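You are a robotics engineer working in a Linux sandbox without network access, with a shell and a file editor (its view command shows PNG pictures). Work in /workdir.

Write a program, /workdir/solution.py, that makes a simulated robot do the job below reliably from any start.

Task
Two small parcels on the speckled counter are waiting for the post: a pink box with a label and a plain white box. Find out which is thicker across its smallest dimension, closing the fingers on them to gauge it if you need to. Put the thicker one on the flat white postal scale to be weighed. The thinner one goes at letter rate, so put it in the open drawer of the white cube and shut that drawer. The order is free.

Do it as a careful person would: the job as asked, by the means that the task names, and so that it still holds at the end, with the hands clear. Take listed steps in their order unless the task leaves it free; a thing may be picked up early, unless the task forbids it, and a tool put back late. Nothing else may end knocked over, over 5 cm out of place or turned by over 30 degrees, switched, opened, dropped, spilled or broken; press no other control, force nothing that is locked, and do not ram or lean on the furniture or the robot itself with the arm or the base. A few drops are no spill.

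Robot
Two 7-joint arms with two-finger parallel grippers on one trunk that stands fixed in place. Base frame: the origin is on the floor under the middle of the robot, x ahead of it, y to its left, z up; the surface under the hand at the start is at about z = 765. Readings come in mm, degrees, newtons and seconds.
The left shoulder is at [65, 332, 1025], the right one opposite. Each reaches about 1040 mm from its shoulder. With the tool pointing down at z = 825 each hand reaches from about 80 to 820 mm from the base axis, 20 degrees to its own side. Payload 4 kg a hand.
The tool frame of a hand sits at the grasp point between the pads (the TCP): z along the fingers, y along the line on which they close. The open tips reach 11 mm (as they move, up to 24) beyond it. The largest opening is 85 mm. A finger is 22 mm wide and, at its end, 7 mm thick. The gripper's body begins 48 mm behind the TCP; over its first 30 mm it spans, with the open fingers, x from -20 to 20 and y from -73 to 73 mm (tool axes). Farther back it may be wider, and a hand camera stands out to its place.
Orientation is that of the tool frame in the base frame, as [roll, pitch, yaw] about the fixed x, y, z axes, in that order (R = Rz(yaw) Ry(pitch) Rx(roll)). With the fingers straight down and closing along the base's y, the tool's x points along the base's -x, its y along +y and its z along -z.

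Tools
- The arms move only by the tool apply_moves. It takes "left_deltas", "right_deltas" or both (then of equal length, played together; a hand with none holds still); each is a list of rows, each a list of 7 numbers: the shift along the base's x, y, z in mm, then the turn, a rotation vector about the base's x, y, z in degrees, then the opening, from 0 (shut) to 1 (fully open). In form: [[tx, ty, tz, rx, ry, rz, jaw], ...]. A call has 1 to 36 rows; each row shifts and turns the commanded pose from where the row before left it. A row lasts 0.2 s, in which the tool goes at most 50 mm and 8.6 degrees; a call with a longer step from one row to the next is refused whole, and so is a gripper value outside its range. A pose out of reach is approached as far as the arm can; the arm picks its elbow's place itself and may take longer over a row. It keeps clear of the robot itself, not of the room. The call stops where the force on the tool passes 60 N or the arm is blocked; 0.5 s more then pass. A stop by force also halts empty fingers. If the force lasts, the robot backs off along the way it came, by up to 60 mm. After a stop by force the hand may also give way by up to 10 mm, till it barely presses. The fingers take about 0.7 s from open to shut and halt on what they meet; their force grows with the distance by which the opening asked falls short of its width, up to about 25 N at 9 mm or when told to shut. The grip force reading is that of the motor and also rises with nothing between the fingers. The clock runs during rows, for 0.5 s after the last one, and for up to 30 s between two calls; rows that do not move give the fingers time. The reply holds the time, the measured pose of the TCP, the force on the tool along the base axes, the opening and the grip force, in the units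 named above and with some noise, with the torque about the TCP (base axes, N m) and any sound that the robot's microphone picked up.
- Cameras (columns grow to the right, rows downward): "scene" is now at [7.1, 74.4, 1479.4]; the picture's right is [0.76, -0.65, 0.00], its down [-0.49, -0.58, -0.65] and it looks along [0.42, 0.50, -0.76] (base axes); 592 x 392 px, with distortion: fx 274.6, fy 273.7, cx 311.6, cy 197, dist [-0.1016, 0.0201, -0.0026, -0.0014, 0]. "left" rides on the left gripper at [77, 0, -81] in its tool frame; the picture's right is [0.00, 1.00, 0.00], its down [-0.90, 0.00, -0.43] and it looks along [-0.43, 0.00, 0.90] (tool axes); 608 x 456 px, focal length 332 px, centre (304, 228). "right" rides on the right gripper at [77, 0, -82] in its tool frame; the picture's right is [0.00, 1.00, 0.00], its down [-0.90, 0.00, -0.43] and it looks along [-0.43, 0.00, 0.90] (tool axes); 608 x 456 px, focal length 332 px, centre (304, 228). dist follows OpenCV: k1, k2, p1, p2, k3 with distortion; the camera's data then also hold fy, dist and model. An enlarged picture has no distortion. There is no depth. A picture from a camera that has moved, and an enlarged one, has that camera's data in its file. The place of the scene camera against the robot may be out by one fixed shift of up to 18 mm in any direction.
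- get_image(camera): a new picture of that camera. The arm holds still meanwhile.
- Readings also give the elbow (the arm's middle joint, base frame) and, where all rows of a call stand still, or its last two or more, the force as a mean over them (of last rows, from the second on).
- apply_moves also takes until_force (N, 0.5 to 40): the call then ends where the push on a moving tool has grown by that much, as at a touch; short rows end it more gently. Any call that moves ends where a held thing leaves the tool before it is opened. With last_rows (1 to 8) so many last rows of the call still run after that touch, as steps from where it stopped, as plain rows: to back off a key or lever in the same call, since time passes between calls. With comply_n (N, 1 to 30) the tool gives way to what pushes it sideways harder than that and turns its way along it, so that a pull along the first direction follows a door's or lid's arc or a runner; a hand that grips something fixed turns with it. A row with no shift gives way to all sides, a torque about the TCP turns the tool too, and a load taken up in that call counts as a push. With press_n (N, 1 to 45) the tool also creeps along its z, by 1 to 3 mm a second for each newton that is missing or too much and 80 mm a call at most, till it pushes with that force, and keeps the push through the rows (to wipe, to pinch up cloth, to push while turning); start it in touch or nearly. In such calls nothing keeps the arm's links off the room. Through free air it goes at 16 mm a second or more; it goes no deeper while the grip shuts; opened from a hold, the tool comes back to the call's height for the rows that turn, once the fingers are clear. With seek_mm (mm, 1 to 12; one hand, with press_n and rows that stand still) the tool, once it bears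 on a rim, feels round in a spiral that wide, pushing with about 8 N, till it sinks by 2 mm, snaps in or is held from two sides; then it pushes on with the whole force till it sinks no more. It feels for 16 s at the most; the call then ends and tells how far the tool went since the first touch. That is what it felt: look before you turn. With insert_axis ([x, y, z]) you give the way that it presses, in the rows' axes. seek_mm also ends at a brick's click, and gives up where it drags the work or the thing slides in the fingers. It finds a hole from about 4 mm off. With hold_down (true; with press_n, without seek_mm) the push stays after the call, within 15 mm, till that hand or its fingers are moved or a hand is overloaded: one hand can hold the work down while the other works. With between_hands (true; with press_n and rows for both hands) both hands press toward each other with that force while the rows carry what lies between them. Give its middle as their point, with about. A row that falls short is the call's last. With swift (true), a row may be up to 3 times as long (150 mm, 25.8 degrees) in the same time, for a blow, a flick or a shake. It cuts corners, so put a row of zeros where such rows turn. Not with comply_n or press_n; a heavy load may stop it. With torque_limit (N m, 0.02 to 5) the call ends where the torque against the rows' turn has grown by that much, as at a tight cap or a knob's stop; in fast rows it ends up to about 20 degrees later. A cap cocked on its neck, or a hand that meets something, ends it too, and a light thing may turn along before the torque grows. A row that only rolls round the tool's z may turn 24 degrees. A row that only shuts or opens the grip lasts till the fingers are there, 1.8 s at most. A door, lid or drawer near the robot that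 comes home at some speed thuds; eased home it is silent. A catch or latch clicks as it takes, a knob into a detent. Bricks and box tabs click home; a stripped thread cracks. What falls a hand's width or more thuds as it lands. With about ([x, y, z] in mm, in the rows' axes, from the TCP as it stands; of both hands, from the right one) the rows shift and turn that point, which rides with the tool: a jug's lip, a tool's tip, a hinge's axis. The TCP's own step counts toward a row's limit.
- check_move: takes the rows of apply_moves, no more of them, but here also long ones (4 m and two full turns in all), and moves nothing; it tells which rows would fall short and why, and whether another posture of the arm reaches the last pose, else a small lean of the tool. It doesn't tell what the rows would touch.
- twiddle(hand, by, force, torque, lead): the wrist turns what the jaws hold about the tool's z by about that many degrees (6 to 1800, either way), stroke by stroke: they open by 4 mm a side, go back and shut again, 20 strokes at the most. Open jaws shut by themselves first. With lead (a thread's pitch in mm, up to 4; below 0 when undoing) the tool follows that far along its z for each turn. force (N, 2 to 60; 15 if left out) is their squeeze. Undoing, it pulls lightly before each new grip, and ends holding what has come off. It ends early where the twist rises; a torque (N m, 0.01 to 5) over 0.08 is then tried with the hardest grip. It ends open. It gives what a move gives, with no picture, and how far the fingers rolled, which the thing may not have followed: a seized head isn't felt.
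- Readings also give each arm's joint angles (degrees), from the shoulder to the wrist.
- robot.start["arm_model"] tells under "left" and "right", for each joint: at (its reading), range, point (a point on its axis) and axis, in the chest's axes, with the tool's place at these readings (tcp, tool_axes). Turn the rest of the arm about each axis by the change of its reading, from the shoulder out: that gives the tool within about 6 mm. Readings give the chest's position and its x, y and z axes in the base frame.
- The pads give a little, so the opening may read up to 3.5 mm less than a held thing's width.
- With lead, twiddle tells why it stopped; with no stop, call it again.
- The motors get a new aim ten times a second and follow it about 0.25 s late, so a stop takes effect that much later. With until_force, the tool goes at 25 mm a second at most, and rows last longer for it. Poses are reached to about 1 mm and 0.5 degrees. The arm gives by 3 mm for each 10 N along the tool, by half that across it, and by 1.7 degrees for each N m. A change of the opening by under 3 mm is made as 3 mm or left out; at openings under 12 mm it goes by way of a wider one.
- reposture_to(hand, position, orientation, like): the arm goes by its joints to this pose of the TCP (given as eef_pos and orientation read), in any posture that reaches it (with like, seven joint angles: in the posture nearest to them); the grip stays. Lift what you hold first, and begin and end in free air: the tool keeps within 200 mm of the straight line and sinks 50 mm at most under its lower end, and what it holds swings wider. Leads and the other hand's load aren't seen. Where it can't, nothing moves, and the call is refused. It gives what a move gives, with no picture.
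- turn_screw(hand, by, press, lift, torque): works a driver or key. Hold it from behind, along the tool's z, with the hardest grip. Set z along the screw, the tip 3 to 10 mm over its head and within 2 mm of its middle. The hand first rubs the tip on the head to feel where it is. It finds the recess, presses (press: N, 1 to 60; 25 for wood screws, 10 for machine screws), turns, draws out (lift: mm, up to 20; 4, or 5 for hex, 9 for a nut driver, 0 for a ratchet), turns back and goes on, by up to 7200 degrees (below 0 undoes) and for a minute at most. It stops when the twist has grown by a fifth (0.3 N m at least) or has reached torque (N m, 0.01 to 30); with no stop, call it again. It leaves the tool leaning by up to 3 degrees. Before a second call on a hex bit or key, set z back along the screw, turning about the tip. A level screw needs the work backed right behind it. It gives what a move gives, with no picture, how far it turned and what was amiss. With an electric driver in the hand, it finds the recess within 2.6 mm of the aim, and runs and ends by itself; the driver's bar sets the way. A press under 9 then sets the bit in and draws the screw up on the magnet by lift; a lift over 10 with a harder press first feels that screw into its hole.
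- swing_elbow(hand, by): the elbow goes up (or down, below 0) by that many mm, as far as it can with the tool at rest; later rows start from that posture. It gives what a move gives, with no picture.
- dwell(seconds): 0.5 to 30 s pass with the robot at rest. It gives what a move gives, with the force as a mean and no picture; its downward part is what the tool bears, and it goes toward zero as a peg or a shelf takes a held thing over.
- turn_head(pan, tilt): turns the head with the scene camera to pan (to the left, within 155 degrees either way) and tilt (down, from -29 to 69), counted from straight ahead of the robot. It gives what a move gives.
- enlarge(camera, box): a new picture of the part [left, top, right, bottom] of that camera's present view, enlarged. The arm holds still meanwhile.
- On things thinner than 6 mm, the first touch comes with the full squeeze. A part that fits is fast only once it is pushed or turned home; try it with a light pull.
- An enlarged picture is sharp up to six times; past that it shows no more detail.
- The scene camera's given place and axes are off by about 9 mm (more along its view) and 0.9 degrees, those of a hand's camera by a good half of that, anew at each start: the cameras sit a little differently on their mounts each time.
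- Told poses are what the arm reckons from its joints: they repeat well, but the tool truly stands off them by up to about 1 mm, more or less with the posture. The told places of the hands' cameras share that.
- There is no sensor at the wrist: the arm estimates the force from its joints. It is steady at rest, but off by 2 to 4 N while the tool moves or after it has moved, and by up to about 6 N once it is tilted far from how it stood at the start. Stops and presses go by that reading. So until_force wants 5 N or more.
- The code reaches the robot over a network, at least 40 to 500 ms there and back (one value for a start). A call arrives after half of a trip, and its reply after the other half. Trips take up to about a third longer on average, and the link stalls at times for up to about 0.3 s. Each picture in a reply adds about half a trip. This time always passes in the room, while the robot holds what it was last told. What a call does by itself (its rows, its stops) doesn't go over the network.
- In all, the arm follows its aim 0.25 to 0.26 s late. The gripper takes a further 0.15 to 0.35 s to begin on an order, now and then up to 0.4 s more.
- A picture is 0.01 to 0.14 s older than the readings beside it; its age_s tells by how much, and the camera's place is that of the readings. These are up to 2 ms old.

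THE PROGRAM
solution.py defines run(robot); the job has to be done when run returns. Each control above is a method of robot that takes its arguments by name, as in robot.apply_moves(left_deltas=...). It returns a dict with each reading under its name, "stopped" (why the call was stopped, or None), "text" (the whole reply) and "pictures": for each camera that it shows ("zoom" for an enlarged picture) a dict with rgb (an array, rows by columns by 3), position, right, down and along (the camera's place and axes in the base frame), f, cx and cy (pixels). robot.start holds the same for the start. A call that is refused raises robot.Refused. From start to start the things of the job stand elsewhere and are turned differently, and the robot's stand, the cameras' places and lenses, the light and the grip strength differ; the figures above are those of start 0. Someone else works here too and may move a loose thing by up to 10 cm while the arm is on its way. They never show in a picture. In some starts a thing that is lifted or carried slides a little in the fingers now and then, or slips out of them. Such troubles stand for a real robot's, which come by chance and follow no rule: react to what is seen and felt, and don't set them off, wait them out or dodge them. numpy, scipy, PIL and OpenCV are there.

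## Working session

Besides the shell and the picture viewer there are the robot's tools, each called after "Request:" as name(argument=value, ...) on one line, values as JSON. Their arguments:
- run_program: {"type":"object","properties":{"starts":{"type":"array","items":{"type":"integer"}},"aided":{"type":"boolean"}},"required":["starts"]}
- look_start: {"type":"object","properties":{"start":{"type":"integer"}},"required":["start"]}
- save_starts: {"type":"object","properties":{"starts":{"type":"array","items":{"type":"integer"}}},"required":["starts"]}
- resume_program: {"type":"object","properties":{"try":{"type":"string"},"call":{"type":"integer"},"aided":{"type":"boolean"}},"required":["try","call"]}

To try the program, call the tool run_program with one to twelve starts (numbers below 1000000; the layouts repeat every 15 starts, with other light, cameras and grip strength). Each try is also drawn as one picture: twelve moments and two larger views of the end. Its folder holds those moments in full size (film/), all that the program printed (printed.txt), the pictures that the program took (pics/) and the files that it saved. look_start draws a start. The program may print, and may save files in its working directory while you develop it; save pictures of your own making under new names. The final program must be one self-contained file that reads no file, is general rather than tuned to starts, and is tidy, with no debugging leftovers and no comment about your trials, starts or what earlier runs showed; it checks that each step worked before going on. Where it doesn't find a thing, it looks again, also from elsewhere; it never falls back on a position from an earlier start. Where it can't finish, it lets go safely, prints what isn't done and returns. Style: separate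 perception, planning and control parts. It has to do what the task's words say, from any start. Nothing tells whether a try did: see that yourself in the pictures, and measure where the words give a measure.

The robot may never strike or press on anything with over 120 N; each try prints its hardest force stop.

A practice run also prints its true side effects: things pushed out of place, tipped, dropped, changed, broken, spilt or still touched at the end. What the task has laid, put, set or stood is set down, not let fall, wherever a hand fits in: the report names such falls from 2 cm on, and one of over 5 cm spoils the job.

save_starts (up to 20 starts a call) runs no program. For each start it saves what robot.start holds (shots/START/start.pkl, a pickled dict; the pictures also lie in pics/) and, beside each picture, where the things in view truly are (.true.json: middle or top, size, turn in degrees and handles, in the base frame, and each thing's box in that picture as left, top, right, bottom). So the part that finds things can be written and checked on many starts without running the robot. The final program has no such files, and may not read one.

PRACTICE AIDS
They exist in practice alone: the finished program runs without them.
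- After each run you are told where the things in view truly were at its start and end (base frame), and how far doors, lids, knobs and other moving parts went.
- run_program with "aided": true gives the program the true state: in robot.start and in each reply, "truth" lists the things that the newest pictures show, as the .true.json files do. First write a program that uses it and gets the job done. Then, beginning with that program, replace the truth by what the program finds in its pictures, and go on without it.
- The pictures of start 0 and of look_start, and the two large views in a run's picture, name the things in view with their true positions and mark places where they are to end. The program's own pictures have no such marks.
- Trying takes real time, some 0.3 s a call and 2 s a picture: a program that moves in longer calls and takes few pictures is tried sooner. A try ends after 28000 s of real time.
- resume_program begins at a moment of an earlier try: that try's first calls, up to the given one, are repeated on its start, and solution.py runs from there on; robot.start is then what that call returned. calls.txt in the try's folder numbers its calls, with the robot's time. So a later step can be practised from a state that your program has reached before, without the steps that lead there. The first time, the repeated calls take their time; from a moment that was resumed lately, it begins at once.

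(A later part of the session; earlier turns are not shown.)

View /workdir/viz/sheet.png

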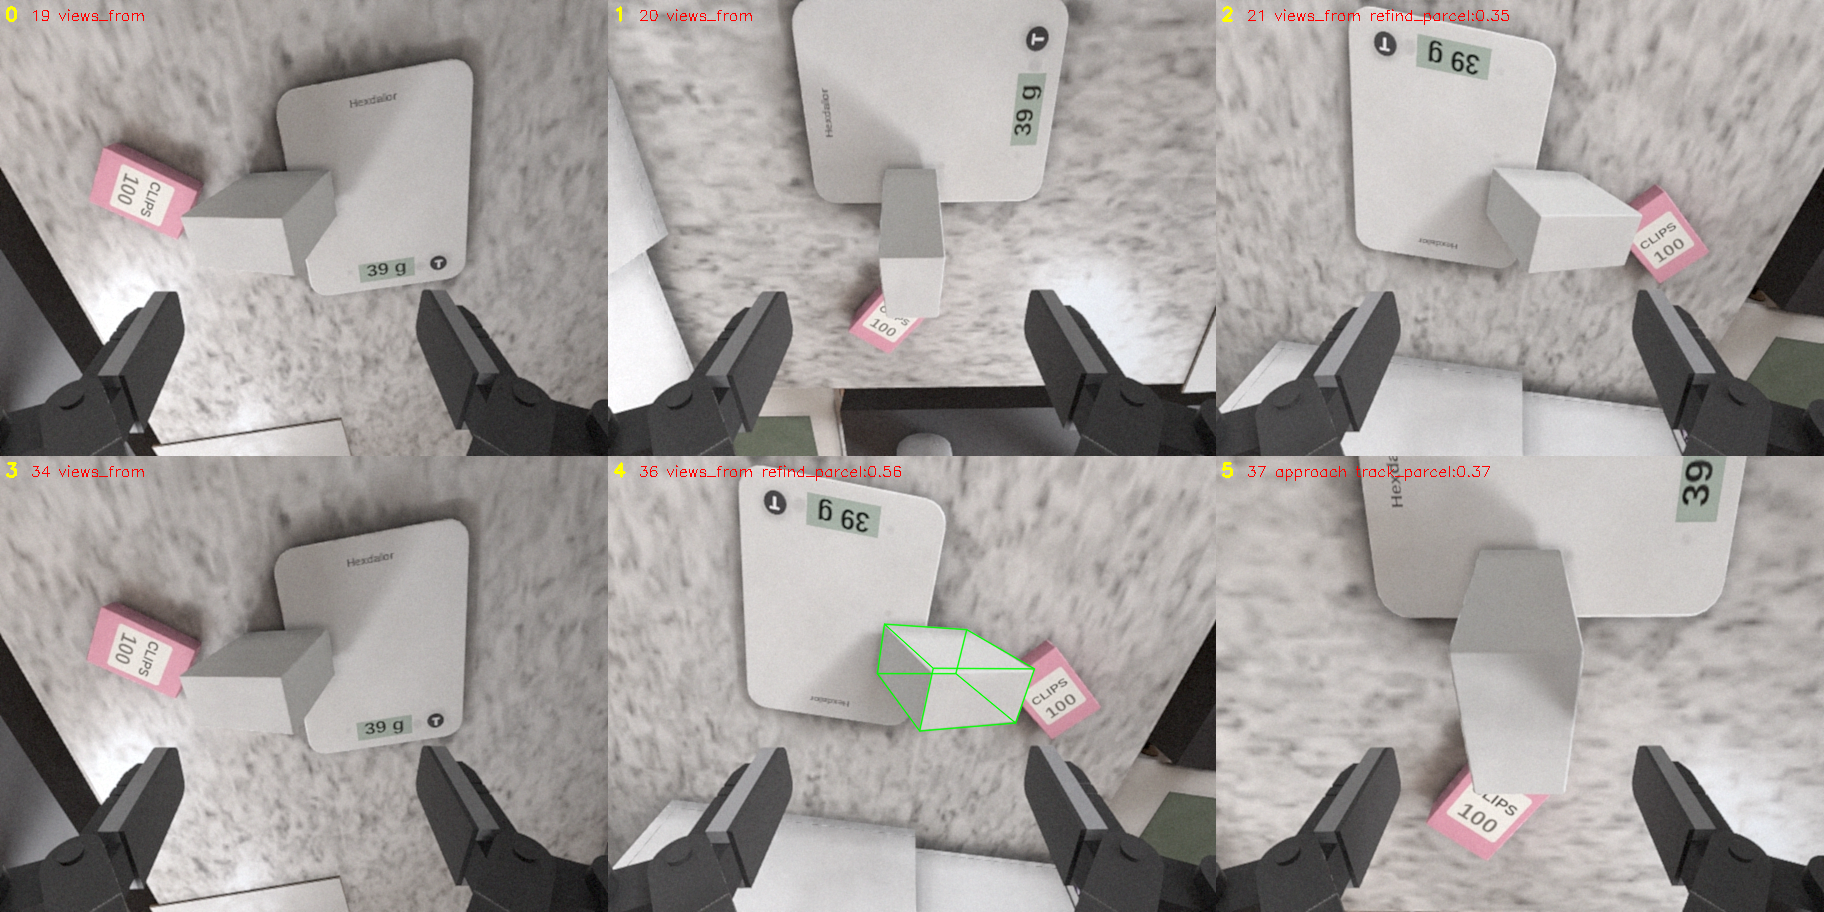

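```bash
cd /workdir && cat build.sh && wc -l src/*.py && cat src/a_head.py src/b_view.py
```

```text
#!/bin/bash
cd /workdir
if [ "$1" = final ]; then cat src/[a-y]_*.py > solution.py; else cat src/[a-z]_*.py $1 > solution.py; fi
python3 -c "import ast;ast.parse(open('solution.py').read())" && wc -l solution.py
  310 src/a_head.py
  167 src/b_view.py
  114 src/c_fit.py
  153 src/d_find.py
  323 src/e_plan.py
  125 src/f_ctl.py
  396 src/g_job.py
   53 src/z_dev.py
 1641 total
"""Sort two parcels by thickness: the thicker onto the postal scale, the thinner into the drawer.

The left hand does the work and its camera does the looking. The parts are geometry, known shapes,
perception (pictures -> things), planning (things -> hand poses), control (poses -> robot calls)
and the job, which ties them together.
Lengths are in mm, angles in degrees, forces in N, all in the base frame unless said otherwise.
"""
import itertools
from contextlib import suppress
from dataclasses import dataclass, replace
from functools import cached_property, partial

import cv2
import numpy as np
from scipy.optimize import least_squares
from scipy.spatial.transform import Rotation

# ======================================================================================================================
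# Geometry
# ======================================================================================================================

UP = np.array([0.0, 0.0, 1.0])
LEVEL = np.array([1.0, 1.0, 0.0])
CORNERS = np.array(list(itertools.product((-0.5, 0.5), repeat=3)))
SHOULDER = np.array([65.0, 332.0, 1025.0])


def turn(axis, degrees):
    """Rotation matrix about 'x', 'y' or 'z'; for an array of angles, one matrix each."""
    vector = np.multiply.outer(degrees, np.eye(3)["xyz".index(axis)])
    return Rotation.from_rotvec(vector, degrees=True).as_matrix()


def bearing(vector):
    return float(np.degrees(np.arctan2(vector[1], vector[0])))


def wrap(angle):
    return (angle + 180) % 360 - 180


def span(a, b):
    """The distance between two points as seen from above."""
    return np.linalg.norm((a - b)[..., :2], axis=-1)


@dataclass(frozen=True)
class Box:
    """A cuboid; the columns of axes are the directions of its three sizes."""
    centre: np.ndarray
    size: np.ndarray
    axes: np.ndarray

    @staticmethod
    def between(xs, ys, zs):
        bounds = np.sort(np.array([xs, ys, zs], float))
        return Box(bounds.mean(1), bounds[:, 1] - bounds[:, 0], np.eye(3))

    def to_world(self, points):
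        return self.centre + np.asarray(points, float) @ self.axes.T

    def to_local(self, points):
        return (np.asarray(points, float) - self.centre) @ self.axes

    def placed(self, origin, axes):
        """This box, given in the frame (origin, axes), in that frame's parent."""
        return Box(origin + axes @ self.centre, self.size, axes @ self.axes)

    def seen_from(self, origin, axes):
        """The inverse of placed."""
        return Box(axes.T @ (self.centre - origin), self.size, axes.T @ self.axes)

    def covers(self, points, margin=0.0):
        """Whether points lie over or under this upright box, widened by the margin."""
        return (np.abs(self.to_local(points)) <= self.size / 2 + margin)[..., :2].all(-1)

    def upright(self):
        """The same cuboid with its most vertical axis last, pointing up, and its shorter side first."""
        level = np.argsort(np.abs(self.axes[2]))[:2]
        return self.along(self.axes[:, min(level, key=self.size.__getitem__)], UP)

    def extent(self, direction):
        return float(np.abs(direction @ self.axes) @ self.size)

    def along(self, first, third):
        """The same cuboid with those of its axes first and last that lie nearest to these directions."""
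        x, z = (max([*self.axes.T, *-self.axes.T], key=direction.dot) for direction in (first, third))
        axes = np.column_stack([x, np.cross(z, x), z])
        return Box(self.centre, np.abs(axes.T @ self.axes) @ self.size, axes)

    @property
    def corners(self):
        return self.to_world(CORNERS * self.size)

    @property
    def top(self):
        return float(self.corners[:, 2].max())

    @property
    def bottom(self):
        return float(self.corners[:, 2].min())

    @property
    def yaw(self):
        return bearing(self.axes[:, 0])

    @property
    def tilt(self):
        return float(np.degrees(np.arccos(min(1.0, np.abs(self.axes[2]).max()))))


def gaps(movers, obstacles, shifts=np.zeros((1, 3))):
    """For each shift of the moving boxes, their least gap to the obstacles along separating axes."""
    ours, theirs = (np.array([box.axes.T for box in boxes]) for boxes in (movers, obstacles))
    ours, theirs = np.broadcast_arrays(ours[:, None], theirs[None])
    across = np.cross(ours[:, :, :, None], theirs[:, :, None]).reshape(*ours.shape[:2], 9, 3)
    axes = np.concatenate([ours, theirs, across + 1e-9], 2)
    axes /= np.linalg.norm(axes, axis=-1, keepdims=True)
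    extent = (np.einsum("moak,mk->moa", np.abs(axes @ ours.swapaxes(2, 3)), [box.size / 2 for box in movers])
              + np.einsum("moak,ok->moa", np.abs(axes @ theirs.swapaxes(2, 3)), [box.size / 2 for box in obstacles]))
    offsets = np.array([[mover.centre - obstacle.centre for obstacle in obstacles] for mover in movers])
    apart = np.einsum("moak,mok->moa", axes, offsets)[..., None] + axes @ shifts.T
    return (np.abs(apart) - extent[..., None]).max(2).min((0, 1))


@dataclass(frozen=True)
class Pose:
    """A pose of the hand. Heading is the bearing of its camera side; at no tilt and roll the fingers point down."""
    position: np.ndarray
    heading: float
    tilt: float = 0.0
    roll: float = 0.0

    @staticmethod
    def of(position, axes):
        """The pose with these axes, its heading counted from the middle of the wrist's range."""
        roll, pitch, yaw = Rotation.from_matrix(axes).as_euler("xyz", degrees=True)
        position = np.array(position, float)
        middle = bearing(position - SHOULDER)
        return Pose(position, middle + wrap(yaw - middle), -pitch, wrap(roll - 180))

    @cached_property
    def axes(self):
        return Rotation.from_euler("xyz", [self.roll + 180, -self.tilt, self.heading], degrees=True).as_matrix()

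    @property
    def angles(self):
        return np.array([self.heading, self.tilt, self.roll])

    @property
    def twist(self):
        """How far the wrist is turned from the middle of its range."""
        return abs(self.heading - bearing(self.position - SHOULDER))

    def shifted(self, shift):
        return replace(self, position=self.position + shift)

    def at_height(self, height):
        return replace(self, position=self.position * LEVEL + UP * height)

    def carry(self, box):
        """A box that rides with the hand, in the base frame."""
        return box.placed(self.position, self.axes)

    def steps_to(self, goal, stride, swing=6.5):
        """Evenly spaced poses up to the goal, at most so many mm and degrees apart."""
        shift, change = goal.position - self.position, goal.angles - self.angles
        count = int(np.ceil(max(np.linalg.norm(shift) / stride, np.linalg.norm(change) / swing, 1)))
        return [Pose(self.position + shift * share, *(self.angles + change * share))
                for share in np.arange(1, count + 1) / count]


# ======================================================================================================================
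# Known shapes: the hand and the furniture. Their places come from the pictures.
# ======================================================================================================================

COUNTER_HEIGHT = 765.0
TRAVEL_HEIGHT = COUNTER_HEIGHT + 240  # the fingers pass over the drawer, the forearm under the lamp
MAX_OPENING = 85.0
WIDEST_GRASP = 75.0
MAX_TWIST, MAX_BEND = 150.0, 104.0  # of the wrist
UPPER_ARM, FOREARM, HAND_LENGTH = 421.0, 314.0, 310.0
SCALE_SIZE = np.array([170.0, 220.0, 17.0])
SCALE_PAN = Box.between((-73, 73), (-52, 88), (0, 9.5))  # in the scale's frame, whose display is towards -y
SCALE_DISPLAY = Box.between((-28, 28), (-98, -76), (8, 9))


def within_reach(pose):
    """Whether the arm gets to a pose with its elbow up and none of its joints near an end."""
    to_wrist = pose.position - HAND_LENGTH * pose.axes[:, 2] - SHOULDER
    distance = np.linalg.norm(to_wrist)
    if not 250 < distance < UPPER_ARM + FOREARM - 10 or pose.twist + 0.7 * abs(pose.tilt) > MAX_TWIST:
        return False
    dip = np.arccos(to_wrist[2] / distance) + np.arccos(
        (distance ** 2 + FOREARM ** 2 - UPPER_ARM ** 2) / (2 * distance * FOREARM))
    forearm = pose.axes.T @ turn("z", bearing(to_wrist)) @ [np.sin(dip), 0, np.cos(dip)]  # in the tool frame
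    return forearm[2] > np.cos(np.radians(MAX_BEND)) and abs(bearing(forearm)) < MAX_TWIST + 15


def finger_reach(opening):
    """How far the fingertips stand beyond the TCP."""
    return float(np.interp(opening, [0, 20, 40, 60, 72, 85], [24, 23.5, 21.5, 18, 15, 11]))


def hand_parts(opening):
    """The gripper and the wrist as boxes in the tool frame; the fingertips come first, then the rest of the fingers."""
    half, tip = opening / 2, finger_reach(opening)
    knuckle = np.interp(opening, [0, MAX_OPENING], [56, 75])
    return ([Box.between((-11, 11), (side * half, side * (half + 13)), (tip, tip - 38)) for side in (-1, 1)]
            + [Box.between((-19, 19), (side * half, side * (half + 32)), (tip - 36, -50)) for side in (-1, 1)]
            + [Box.between((-20, 20), (-knuckle, knuckle), (-46, -92)),  # linkage
               Box.between((-38, 38), (-38, 38), (-92, -260)),           # body
               Box.between((-48, 48), (-48, 48), (-260, -360)),          # wrist joint
               Box.between((38, 99), (-15, 15), (-77, -125)),            # camera on its stalk
               Box.between((38, 78), (-48, 48), (-133, -162)),           # housing above the camera
               Box.between((-55, -38), (-15, 15), (-80, -120))])         # block opposite the camera


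def finger_parts(opening):
    """What the hand's own camera may see of the gripper, as boxes in the tool frame."""
    inner, tip = max(opening / 2 - 22, 0), finger_reach(opening)
    links = [Box.between((-20, 20), (side * inner, side * 76), (tip - 50, -75)) for side in (-1, 1)]
    return hand_parts(opening)[:4] + links


@dataclass(frozen=True)
class Cube:
    """The white cube. Its frame starts on the counter under its middle; the lower drawer opens towards -x."""
    origin: np.ndarray
    yaw: float
    opening: float

    FRONT, FLOOR, RIM, HALF_INSIDE = -172.0, 21.0, 164.0, 136.0

    def to_world(self, points):
        return self.origin + np.asarray(points, float) @ turn("z", self.yaw).T

    def boxes(self, *bounds):
        return [Box.between(*each).placed(self.origin, turn("z", self.yaw)) for each in bounds]

    @property
    def drawer_face(self):
        return self.FRONT - self.opening

    @property
    def drawer_middle(self):
        """Halfway along the part of the drawer that is open to the top."""
        return (self.drawer_face + 12 + self.FRONT) / 2

    @property
    def drawer_floor(self):
        inside = (-self.HALF_INSIDE, self.HALF_INSIDE)
        return self.boxes(((self.drawer_face + 12, self.drawer_face + 304), inside, (14, self.FLOOR)))[0]

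    @property
    def parts(self):
        face = self.drawer_face
        return self.boxes(((face, face + 11), (-148, 148), (14, 170)),                       # drawer front
                          ((face - 31, face), (-35, 35), (85, 99)),                          # its handle
                          ((face, -160), (-144, -self.HALF_INSIDE), (14, self.RIM)),         # drawer sides
                          ((face, -160), (144, self.HALF_INSIDE), (14, self.RIM)),
                          ((-160, 160), (-162, -148), (0, 346)),                             # sides of the case
                          ((-160, 160), (162, 148), (0, 346)),
                          ((self.FRONT, 160), (-150, 150), (174, 346)),                      # upper drawer
                          ((self.FRONT - 31, self.FRONT), (-35, 35), (245, 259)),            # its handle
                          ((-182, 160), (-179, 162), (346, 800)),                            # things on top
                          ((-420, 160), (118, 400), (285, 800)))                             # basket on the wall

    @staticmethod
    def outline(openings):
        """For each opening, the edges that show from above, ahead and the right, as pairs of points."""
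        case = [((-160, -162, 0), (0, -162, 0)), ((0, -162, 0), (160, -162, 0)),
                ((-160, -162, 0), (-160, -162, 170)), ((-160, -162, 170), (-160, -162, 346)),
                ((-172, -148, 174), (-172, -148, 330)), ((-172, -148, 174), (-172, 0, 174))]
        sides = [((-160, y, z), (-160, y, z)) for y, z in ((-143, 16), (-143, 163), (-137, 163), (143, 163))]
        front = [((x, y, 170), (x, y + 148, 170)) for x in (-172, -163) for y in (-148, 0)]
        front += [((x, -148, 14), (x, -148, 170)) for x in (-171, -162)]
        slides = np.array([(0, 0)] * len(case) + [(1, 0)] * len(sides) + [(1, 1)] * len(front))
        return np.array(case + sides + front, float) - np.multiply.outer(openings, slides[..., None] * [1, 0, 0])


@dataclass
class Scene:
    """Where the things were last seen; the parcels go by their colours."""
    cube: Cube
    scale: Box
    parcels: dict

    @property
    def pan(self):
        return SCALE_PAN.placed(self.scale.centre, self.scale.axes)

    def obstacles(self, apart_from=None, above=COUNTER_HEIGHT):
        """The things that stand higher than a surface at this level, but for one of the parcels."""
        others = [box for colour, box in self.parcels.items() if colour != apart_from]
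        return [box for box in self.cube.parts + [self.scale] + others if box.top > above + 8]

    def ground(self, points):
        """The height of the surface that a parcel would rest on at these points."""
        surfaces = [self.scale, self.cube.drawer_floor]
        return np.select([box.covers(points) for box in surfaces], [box.top for box in surfaces], COUNTER_HEIGHT)

    def supposing(self, colour, box):
        """The scene as it would be with a parcel set down there."""
        return replace(self, parcels=self.parcels | {colour: self.settled(box)})

    def settled(self, box):
        """A parcel as it would stand if it came straight down on what is under it."""
        box = box.upright()
        return Box(box.centre * LEVEL + UP * (self.ground(box.centre) + box.size[2] / 2), box.size, turn("z", box.yaw))


# ======================================================================================================================
# Perception: pictures and their calibration
# ======================================================================================================================

def blur(image, sigma):
    return cv2.GaussianBlur(image, (0, 0), sigma)


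def disc(radius):
    return cv2.getStructuringElement(cv2.MORPH_ELLIPSE, (2 * radius + 1, 2 * radius + 1))


def gradients(image):
    return cv2.Sobel(image, cv2.CV_32F, 1, 0, scale=1 / 8), cv2.Sobel(image, cv2.CV_32F, 0, 1, scale=1 / 8)


@dataclass(frozen=True, eq=False)
class View:
    """One picture of the hand camera, with the maps worked out from it."""
    picture: dict
    hand: Pose
    opening: float
    mount: np.ndarray  # the camera's mounting error in its own frame: shift and rotation vector
    blinds: tuple = ()  # boxes that block the sight

    @cached_property
    def camera(self):
        """Place and axes of the camera."""
        axes = np.column_stack([self.picture[name] for name in ("right", "down", "along")])
        return (self.picture["position"] + axes @ self.mount[:3],
                axes @ Rotation.from_rotvec(self.mount[3:], degrees=True).as_matrix())

    @cached_property
    def middle(self):
        return np.array([self.picture["cx"], self.picture["cy"]]) - 0.5

    def project(self, points):
        position, axes = self.camera
        local = (points - position) @ axes
        return self.middle + self.picture["f"] * local[..., :2] / np.maximum(local[..., 2:], 1.0)

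    def on_counter(self, pixels):
        """Where the rays through these pixels meet the counter."""
        position, axes = self.camera
        rays = np.column_stack([(pixels - self.middle) / self.picture["f"], np.ones(len(pixels))]) @ axes.T
        return position[:2] + rays[:, :2] * (COUNTER_HEIGHT - position[2]) / rays[:, 2:]

    def sample(self, image, points):
        """Values of a map of this picture at a two-dimensional array of points; zero outside it."""
        return cv2.remap(image, self.project(points).astype(np.float32), None, cv2.INTER_LINEAR)

    def sees(self, points):
        return self.sample(self.free.astype(np.float32), points) > 0.99

    def silhouette(self, boxes):
        mask = np.zeros(self.grey.shape, np.uint8)
        for box in boxes:
            pixels = np.clip(self.project(box.corners), -3000, 3000).astype(np.int32)
            cv2.fillConvexPoly(mask, cv2.convexHull(pixels), 1)
        return mask

    @cached_property
    def rgb(self):
        return np.asarray(self.picture["rgb"], np.float32)

    @cached_property
    def grey(self):
        return np.log(self.rgb.mean(2) + 10)

    @cached_property
    def free(self):
        """True where neither the dark fingers nor the blinds are in the way."""
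        near = self.silhouette(map(self.hand.carry, finger_parts(self.opening)))
        shade = blur(self.rgb.max(2), 1.0)
        dark = (shade < 1.4 * np.percentile(shade[near > 0], 25) + 10).astype(np.uint8) & cv2.dilate(near, disc(15))
        hidden = cv2.morphologyEx(dark, cv2.MORPH_CLOSE, disc(12)) | self.silhouette(self.blinds)
        return np.pad(cv2.dilate(hidden, disc(5))[2:-2, 2:-2] == 0, 2)

    @cached_property
    def tint(self):
        """Red and blue against green, free of the picture's colour cast."""
        colour = np.log(blur(self.rgb, 1.0) + 10)
        tint = colour[..., ::2] - colour[..., 1:2]
        return tint - np.median(tint[self.free], 0)

    @cached_property
    def pink_patches(self):
        """Masks of the pink things, and of the labels on them."""
        bare = (self.tint[..., 0] > 0.18) & (self.tint[..., 1] > 0.01) & self.free
        bare = cv2.morphologyEx(bare.astype(np.uint8), cv2.MORPH_OPEN, np.ones((3, 3), np.uint8))
        whole = bare.copy()
        for outline in cv2.findContours(bare, cv2.RETR_EXTERNAL, cv2.CHAIN_APPROX_SIMPLE)[0]:
            cv2.fillConvexPoly(whole, cv2.convexHull(outline), 1)
        inner = cv2.erode(whole, disc(2))
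        return whole, (cv2.dilate(inner & (1 - bare), disc(4)) & inner) > 0

    @cached_property
    def pink(self):
        """One where the picture shows a pink thing."""
        return blur(self.pink_patches[0].astype(np.float32), 1.5)

    @cached_property
    def white(self):
        """One where the picture shows a plain surface that is not pink: no speckles, at most straight edges."""
        dx, dy = gradients(blur(self.grey, 1.3))
        xx, xy, yy = (blur(product, 2.5) for product in (dx * dx, dx * dy, dy * dy))
        speckle = np.sqrt(np.maximum((xx + yy) / 2 - np.hypot((xx - yy) / 2, xy), 0))
        grain = np.percentile(speckle[self.free], 5)
        return np.clip((grain + 0.0035 - speckle) / 0.002, 0, 1).astype(np.float32) * (1 - self.pink)

    @cached_property
    def edges(self):
        """Per pixel, an edge's direction as a doubled angle, whatever its contrast, and whether it is in sight.

        There is one map for each slack, the blur in pixels that lets a rough guess feel an edge.
        """
        slopes = [gradients(blur(self.grey, 1.0)), gradients(blur(self.tint[..., 0], 0.7))]
        power = sum(dx * dx + dy * dy for dx, dy in slopes)
        scale = (self.free & ~self.pink_patches[1]) / (0.5 * power + blur(power, 2.5) + 0.005 ** 2)
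        sharp = np.dstack([sum(dx * dx - dy * dy for dx, dy in slopes) * scale,
                           sum(2 * dx * dy for dx, dy in slopes) * scale, self.free]).astype(np.float32)
        return {0: sharp, **{slack: blur(sharp, slack) for slack in (1.5, 3)}}


def grid(height, cell):
    """A level raster of points over the stretch of counter that the left hand can work on."""
    xs, ys = np.meshgrid(np.arange(120.0, 900.0, cell), np.arange(-200.0, 1020.0, cell))
    return np.dstack([xs, ys, np.full(xs.shape, height)])


def speckle_features(view, cell=1.5):
    """Places on the counter and descriptors of distinctive spots, looked for in a plan view of the picture."""
    points = grid(COUNTER_HEIGHT, cell)
    plan = view.sample(view.grey, points)
    contrast = np.clip(128 + 500 * (plan - blur(plan, 8)), 0, 255).astype(np.uint8)
    usable = cv2.erode(view.sees(points).astype(np.uint8), disc(12))
    spots, descriptors = cv2.SIFT_create(1500, enable_precise_upscale=True).detectAndCompute(contrast, usable)
    return points[0, 0] + cell * np.array([(*spot.pt, 0) for spot in spots]).reshape(-1, 3), descriptors


def calibrate_mount(views):
    """The camera's mounting error at which the counter's speckles coincide in all views."""
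    features = [speckle_features(view) for view in views]
    pairs = []
    for a, b in itertools.combinations(range(len(views)), 2):
        (places_a, found_a), (places_b, found_b) = features[a], features[b]
        if min(len(places_a), len(places_b)) < 2:
            continue
        matches = [(best.queryIdx, best.trainIdx) for best, second in cv2.BFMatcher().knnMatch(found_a, found_b, k=2)
                   if best.distance < 0.75 * second.distance
                   and span(places_a[best.queryIdx], places_b[best.trainIdx]) < 80]
        if len(matches) >= 8:
            i, j = np.array(matches)[::1 + len(matches) // 60].T
            pairs.append((a, views[a].project(places_a[i]), b, views[b].project(places_b[j])))

    def misfit(mount, tolerance):
        tried = [replace(view, mount=mount) for view in views]
        misses = [(tried[a].on_counter(in_a) - tried[b].on_counter(in_b)).ravel() for a, in_a, b, in_b in pairs]
        forgiven = [np.sign(miss) * np.sqrt(np.log1p((miss / tolerance) ** 2)) for miss in misses]
        return np.concatenate(forgiven + [mount / [2, 2, 2, 0.25, 0.25, 0.25]])

    mount = np.zeros(6)
    for tolerance in (8.0, 1.5):
        mount = least_squares(misfit, mount, args=(tolerance,)).x
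    return mount
```

```bash
cd /workdir && cat src/c_fit.py src/d_find.py
```

```text
# ======================================================================================================================
# Perception: fitting shapes to pictures. Support is about 0 for nothing and towards 1 for a clear sight of the shape.
# ======================================================================================================================

BOX_EDGES = np.array([(i, i | bit) for i in range(8) for bit in (1, 2, 4) if not i & bit])
BOX_EDGE_FACES = np.sign(CORNERS[BOX_EDGES].sum(1))
EDGE_STOPS = np.linspace(0.1, 0.9, 9, dtype=np.float32)


def edge_support(view, ends, slack):
    """For line segments between pairs of pixels: how well the picture's edges back each, and how much each counts."""
    starts = ends[..., 0, :].astype(np.float32)
    along = ends[..., 1, :].astype(np.float32) - starts
    length = np.linalg.norm(along, axis=-1) + 1e-6
    pixels = starts[..., None, :] + along[..., None, :] * EDGE_STOPS[:, None]
    found = cv2.remap(view.edges[slack], pixels.reshape(len(ends), -1, 2), None, cv2.INTER_LINEAR)
    found = np.einsum("nekc->nec", found.reshape(*length.shape, -1, 3)) / len(EDGE_STOPS)
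    dx, dy = along[..., 0] / length, along[..., 1] / length
    weight = np.minimum(length / 50, 1)
    return (found[..., 0] * (dy * dy - dx * dx) - found[..., 1] * 2 * dx * dy) * weight, found[..., 2] * weight


def box_support(views, colour, centres, sizes, axes, slack):
    """The support for each of many cuboids, from their visible edges and the colour within their outlines."""
    corners = centres[:, None] + (CORNERS * sizes[:, None]) @ axes.transpose(0, 2, 1)
    support, weight = np.zeros(len(centres)), np.ones(len(centres))
    for view in views:
        eye = np.einsum("ni,nij->nj", view.camera[0] - centres, axes)
        facing = (BOX_EDGE_FACES * eye[:, None] > sizes[:, None] / 2).any(-1)
        pixels = view.project(corners)
        backed, counts = ((part * facing).sum(1) for part in edge_support(view, pixels[:, BOX_EDGES], slack))
        inside = (0.55 * pixels + 0.45 * pixels.mean(1, keepdims=True)).astype(np.float32)
        filled = cv2.remap(getattr(view, colour), inside, None, cv2.INTER_LINEAR, borderValue=1).mean(1)
        support += backed - 0.25 * (1 - filled) * counts
        weight += counts
    return support / weight


def cube_support(views, guesses, slack):
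    """The support for the cube at each row of x, y, yaw and drawer opening."""
    ends = Cube.outline(guesses[:, 3]) @ turn("z", guesses[:, 2]).transpose(0, 2, 1)[:, None]
    ends += (guesses[:, :3] * LEVEL + UP * COUNTER_HEIGHT)[:, None, None]
    backed, counts = np.sum([edge_support(view, view.project(ends), slack) for view in views], (0, 3))
    return backed / (counts + 6)


def maximise(score, spread, rounds=9, trials=240):
    """Cross-entropy search round zero for the parameters that score best; those with no spread stay zero."""
    random, free = np.random.default_rng(0), np.flatnonzero(spread)
    best, scatter = np.zeros(len(spread)), np.diag(np.asarray(spread, float)[free] ** 2)
    for _ in range(rounds):
        tried = np.tile(best, (trials, 1))
        tried[1:, free] += random.multivariate_normal(np.zeros(len(free)), scatter, trials - 1, method="cholesky")
        elite = tried[np.argsort(score(tried))[-trials // 10:]]
        best, scatter = elite.mean(0), 0.3 * scatter + 0.7 * np.cov(elite[:, free].T)
    return best, float(score(best[None])[0])


def varied(box, changes):
    """Centres, sizes and axes of a box after rows of shift, turn and growth (from its foot up) in its own axes."""
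    sizes = np.maximum(box.size + changes[:, 6:], 8)
    centres = box.to_world(changes[:, :3] + UP * (sizes - box.size) / 2)
    return centres, sizes, box.axes @ Rotation.from_rotvec(changes[:, 3:6], degrees=True).as_matrix()


def fit_box(views, colour, box, shift, twist, growth=(0, 0, 0), slacks=(1.5, 0), trials=240):
    """The best-supported cuboid within about this shift, twist and growth of a guess, and its support."""
    spread = np.array([*shift, *twist, *growth], float)
    for slack in slacks:
        change, support = maximise(lambda changes: box_support(views, colour, *varied(box, changes), slack),
                                   spread, trials=trials)
        box, spread = Box(*(part[0] for part in varied(box, change[None]))), 0.4 * spread
    return box, support


def fit_size(views, colour, box):
    """Like fit_box for a standing cuboid, but first tries each face over a long way, one at a time."""
    for axis, side in 2 * [(0, 1), (0, -1), (1, 1), (1, -1), (2, 0)]:
        changes = np.zeros((71, 9))
        changes[:, 6 + axis] = np.arange(-35, 36)
        changes[:, axis] = side * changes[:, 6 + axis] / 2
        options = varied(box, changes)
        best = box_support(views, colour, *options, 0).argmax()
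        box = Box(*(part[best] for part in options))
    box, support = fit_box(views, colour, box, (1.5, 1.5, 0), (0, 0, 2), (2, 2, 2), slacks=(0,))
    return box.upright(), support


def fit_cube(views, cube, spread):
    guess, spread = np.array([*cube.origin[:2], cube.yaw, cube.opening]), np.array(spread, float)
    for slack in (1.5, 0):
        change, support = maximise(lambda changes: cube_support(views, guess + changes, slack), spread)
        guess, spread = guess + change, 0.4 * spread
    return Cube(np.array([*guess[:2], COUNTER_HEIGHT]), *guess[2:]), support


def best_guesses(views, colour, feet, sizes, count):
    """Of upright cuboids with these sizes on these spots, turned at random, the few best that are not alike."""
    yaws = np.random.default_rng(1).uniform(0, 180, len(feet))
    centres, axes = feet + UP * sizes / 2, turn("z", yaws)
    rough = np.concatenate([box_support(views, colour, centres[batch], sizes[batch], axes[batch], 3)
                            for batch in np.array_split(np.arange(len(feet)), 1 + len(feet) // 2000)])
    guesses = []
    for _ in range(count):
        i = rough.argmax()
        guesses.append(Box(centres[i], sizes[i], axes[i]))
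        rough[(np.linalg.norm(centres - centres[i], axis=1) < 12) & (np.abs(wrap(2 * (yaws - yaws[i]))) < 24)] = -1
    return guesses


def best_of(fits):
    return max(fits, key=lambda fit: fit[1], default=(None, 0.0))


# ======================================================================================================================
# Perception: finding the things of the job. Each function returns None for what it does not see clearly.
# ======================================================================================================================

CLEAR_SUPPORT = 0.5
TRACK_SUPPORT = 0.43
HELD_SUPPORT = 0.27
CUBE_SUPPORT = 0.4


def colour_votes(views, colour, points):
    """For a raster of points, the share of the near views that show the colour there."""
    sees = [view.sees(points) & (span(points, view.camera[0]) < 480) for view in views]
    votes = sum(seen * view.sample(getattr(view, colour), points) for view, seen in zip(views, sees))
    return (votes / np.maximum(sum(sees), 2)).astype(np.float32)


def peaks(points, strength, count, apart):
    """The places on the counter under the highest values of a map, at least so far apart."""
    places = []
    while len(places) < count and strength.max() > 0:
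        places.append(points.reshape(-1, 3)[strength.argmax()] * LEVEL + UP * COUNTER_HEIGHT)
        strength = np.where(span(points, places[-1]) < apart, 0, strength)
    return places


def scattered(place, deviation, count):
    return place + np.random.default_rng(2).normal(0, deviation, (count, 3)) * LEVEL


def find_cube(views):
    guesses = np.array(list(itertools.product(range(480, 820, 8), range(640, 1000, 8), (-6, 0, 6), (170, 200, 230))))
    rough = np.concatenate([cube_support(views, batch, 3) for batch in np.array_split(guesses, 30)])
    fits = []
    for _ in range(8):
        x, y, yaw, opening = guess = guesses[rough.argmax()]
        fits.append(fit_cube(views, Cube(np.array([x, y, COUNTER_HEIGHT]), yaw, opening), (6, 5, 2, 10)))
        rough[np.abs(guesses - guess).max(1) < 12] = -1
    cube, support = best_of(fits)
    return track_cube(views, cube) if support > CUBE_SUPPORT else None


def track_cube(views, cube):
    """The cube close to where it was; its doubled edges call for several guesses."""
    guesses = [replace(cube, origin=cube.to_world([shift, 0, 0]), opening=cube.opening + shift + slide)
               for shift in (-10, 0, 10) for slide in (-9, 0, 9)]
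    cube, support = best_of(fit_cube(views, guess, (2, 3, 0.5, 3)) for guess in guesses)
    return cube if support > CUBE_SUPPORT else None


def drawer_opening(views, cube):
    """How far the drawer of a cube at a known place stands open."""
    guesses = np.array([(*cube.origin[:2], cube.yaw, opening) for opening in range(0, 240)])
    return float(guesses[cube_support(views, guesses, 0).argmax(), 3])


def find_scale(views):
    """The scale, with the end that bears its display towards its own -y."""
    points = grid(COUNTER_HEIGHT + SCALE_SIZE[2], 3)
    votes = colour_votes(views, "white", points)
    scale, support = best_of(
        fit_box(views, "white", guess, (6, 6, 0), (0, 0, 3))
        for place in peaks(points, cv2.blur(votes, (55, 55)) - cv2.blur(votes, (95, 95)), 5, 120)
        for guess in best_guesses(views, "white", scattered(place, 16, 3000), np.tile(SCALE_SIZE, (3000, 1)), 3))
    if support < CLEAR_SUPPORT:
        return None

    def markings(box):
        patch = box.to_world(SCALE_DISPLAY.to_world(np.concatenate([CORNERS, CORNERS / 2]) * SCALE_DISPLAY.size))[None]
        return sum((view.sees(patch) * (1 - view.sample(view.white, patch))).sum() for view in views)

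    return max(scale, replace(scale, axes=scale.axes @ turn("z", 180)), key=markings)


def shifted_scale(view, scale):
    """The scale at its new place, if the picture shows that it was moved."""
    _, staying = fit_box([view], "white", scale, (3, 3, 0), (0, 0, 1))
    feet = scattered(scale.centre - UP * scale.size / 2, 60, 20000)
    moved, support = best_of(fit_box([view], "white", guess, (6, 6, 0), (0, 0, 3))
                             for guess in best_guesses([view], "white", feet, np.tile(scale.size, (len(feet), 1)), 6))
    if support < max(TRACK_SUPPORT, staying + 0.15):
        return None
    return moved if moved.axes[:, 0] @ scale.axes[:, 0] > 0 else replace(moved, axes=moved.axes @ turn("z", 180))


def find_parcel(views, colour, cube, scale):
    """The parcel of this colour on the counter, with its three sizes measured."""
    points = grid(COUNTER_HEIGHT, 3)
    votes = [colour_votes(views, colour, points + UP * height) for height in (15, 50)]
    strength = np.max([blur(vote, 5) - blur(vote, 16) for vote in votes], 0) - 0.1
    taken = np.any([box.covers(points, 10) for box in [scale, cube.drawer_floor] + cube.parts], 0)
    sizes = np.random.default_rng(3).uniform([20, 50, 15], [80, 120, 125], (5000, 3))
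    fits = []
    for place in peaks(points, strength * ~taken, 8, 50):
        guesses = best_guesses(views, colour, scattered(place, 8, len(sizes)), sizes, 5)
        rough, _ = best_of(fit_box(views, colour, guess, (4, 4, 0), (0, 0, 6), (8, 8, 8)) for guess in guesses)
        box, support = fit_size(views, colour, rough)
        if 12 < box.size.min() and box.size.max() < 160:
            fits.append((box, support))
        if best_of(fits)[1] > CLEAR_SUPPORT + 0.15:
            break
    box, support = best_of(fits)
    return box if support > CLEAR_SUPPORT else None


def refind_parcel(views, colour, scene, near, radius):
    """A measured parcel anywhere round a point: on any of its faces, on any surface, or leaning on something."""
    points = grid(COUNTER_HEIGHT + 25, 3)
    cells = points[(colour_votes(views, colour, points) > 0.55) & (span(points, near) < radius)]
    if len(cells) < 10:
        return None
    random = np.random.default_rng(4)
    count = int(np.clip(15 * len(cells), 6000, 80000))
    feet = scattered(cells[random.integers(len(cells), size=count)], 4, count)
    feet[:, 2] = scene.ground(feet)
    size = scene.parcels[colour].size
    sizes = np.array([np.roll(size, turns) for turns in range(3)])[random.integers(3, size=count)]
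    fits = [fit_box(views, colour, guess, (6, 6, 1.5), (0, 0, 6))
            for guess in best_guesses(views, colour, feet, sizes, 12)]
    flat, flat_support = best_of(fits)
    leaning, support = best_of(fit_box(views, colour, box, (8, 8, 8), (10, 10, 6), slacks=(3, 1.5, 0), trials=600)
                               for box, _ in sorted(fits, key=lambda fit: -fit[1])[:5])
    if support < flat_support + 0.04 or leaning.tilt < 3:
        leaning, support = flat, flat_support
    return leaning.upright() if support > CLEAR_SUPPORT else None


def track_parcel(view, colour, box):
    """The parcel if it is within a few mm of where it was."""
    box, support = fit_box([view], colour, box, (3.5, 3.5, 0), (0, 0, 2.5))
    return box if support > TRACK_SUPPORT else None


def track_held(view, colour, held):
    """The parcel between the fingers, in the tool frame; it may have slid down or swung about the pads."""
    guess = view.hand.carry(held)
    box, support = best_of(
        fit_box([view], colour, replace(guess, centre=guess.centre - slide * UP), shift, (swing, 0, 1), slacks=(3, 1.5))
        for slide in (0, 10, 20, 30) for shift, swing in (((1.5, 2, 3), 1.5), ((1.5, 5, 6), 6)))
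    return box.seen_from(view.hand.position, view.hand.axes) if support > HELD_SUPPORT else None


def label_side(views, box):
    """The direction in which the pink parcel's label faces; it is on one of the two largest faces."""
    normal, evidence = box.axes[:, box.size.argmin()], 0.0
    for view in views:
        slant = normal @ (view.camera[0] - box.centre) / np.linalg.norm(view.camera[0] - box.centre)
        patch = box.to_world(0.3 * CORNERS * box.size)[None] + np.sign(slant) * normal * box.size.min() / 2
        label = view.sample(view.pink_patches[1].astype(np.float32), patch)
        evidence += slant * (view.sample(view.pink, patch) * (2 * label - 1)).sum()
    return normal if evidence > 0 else -normal
```

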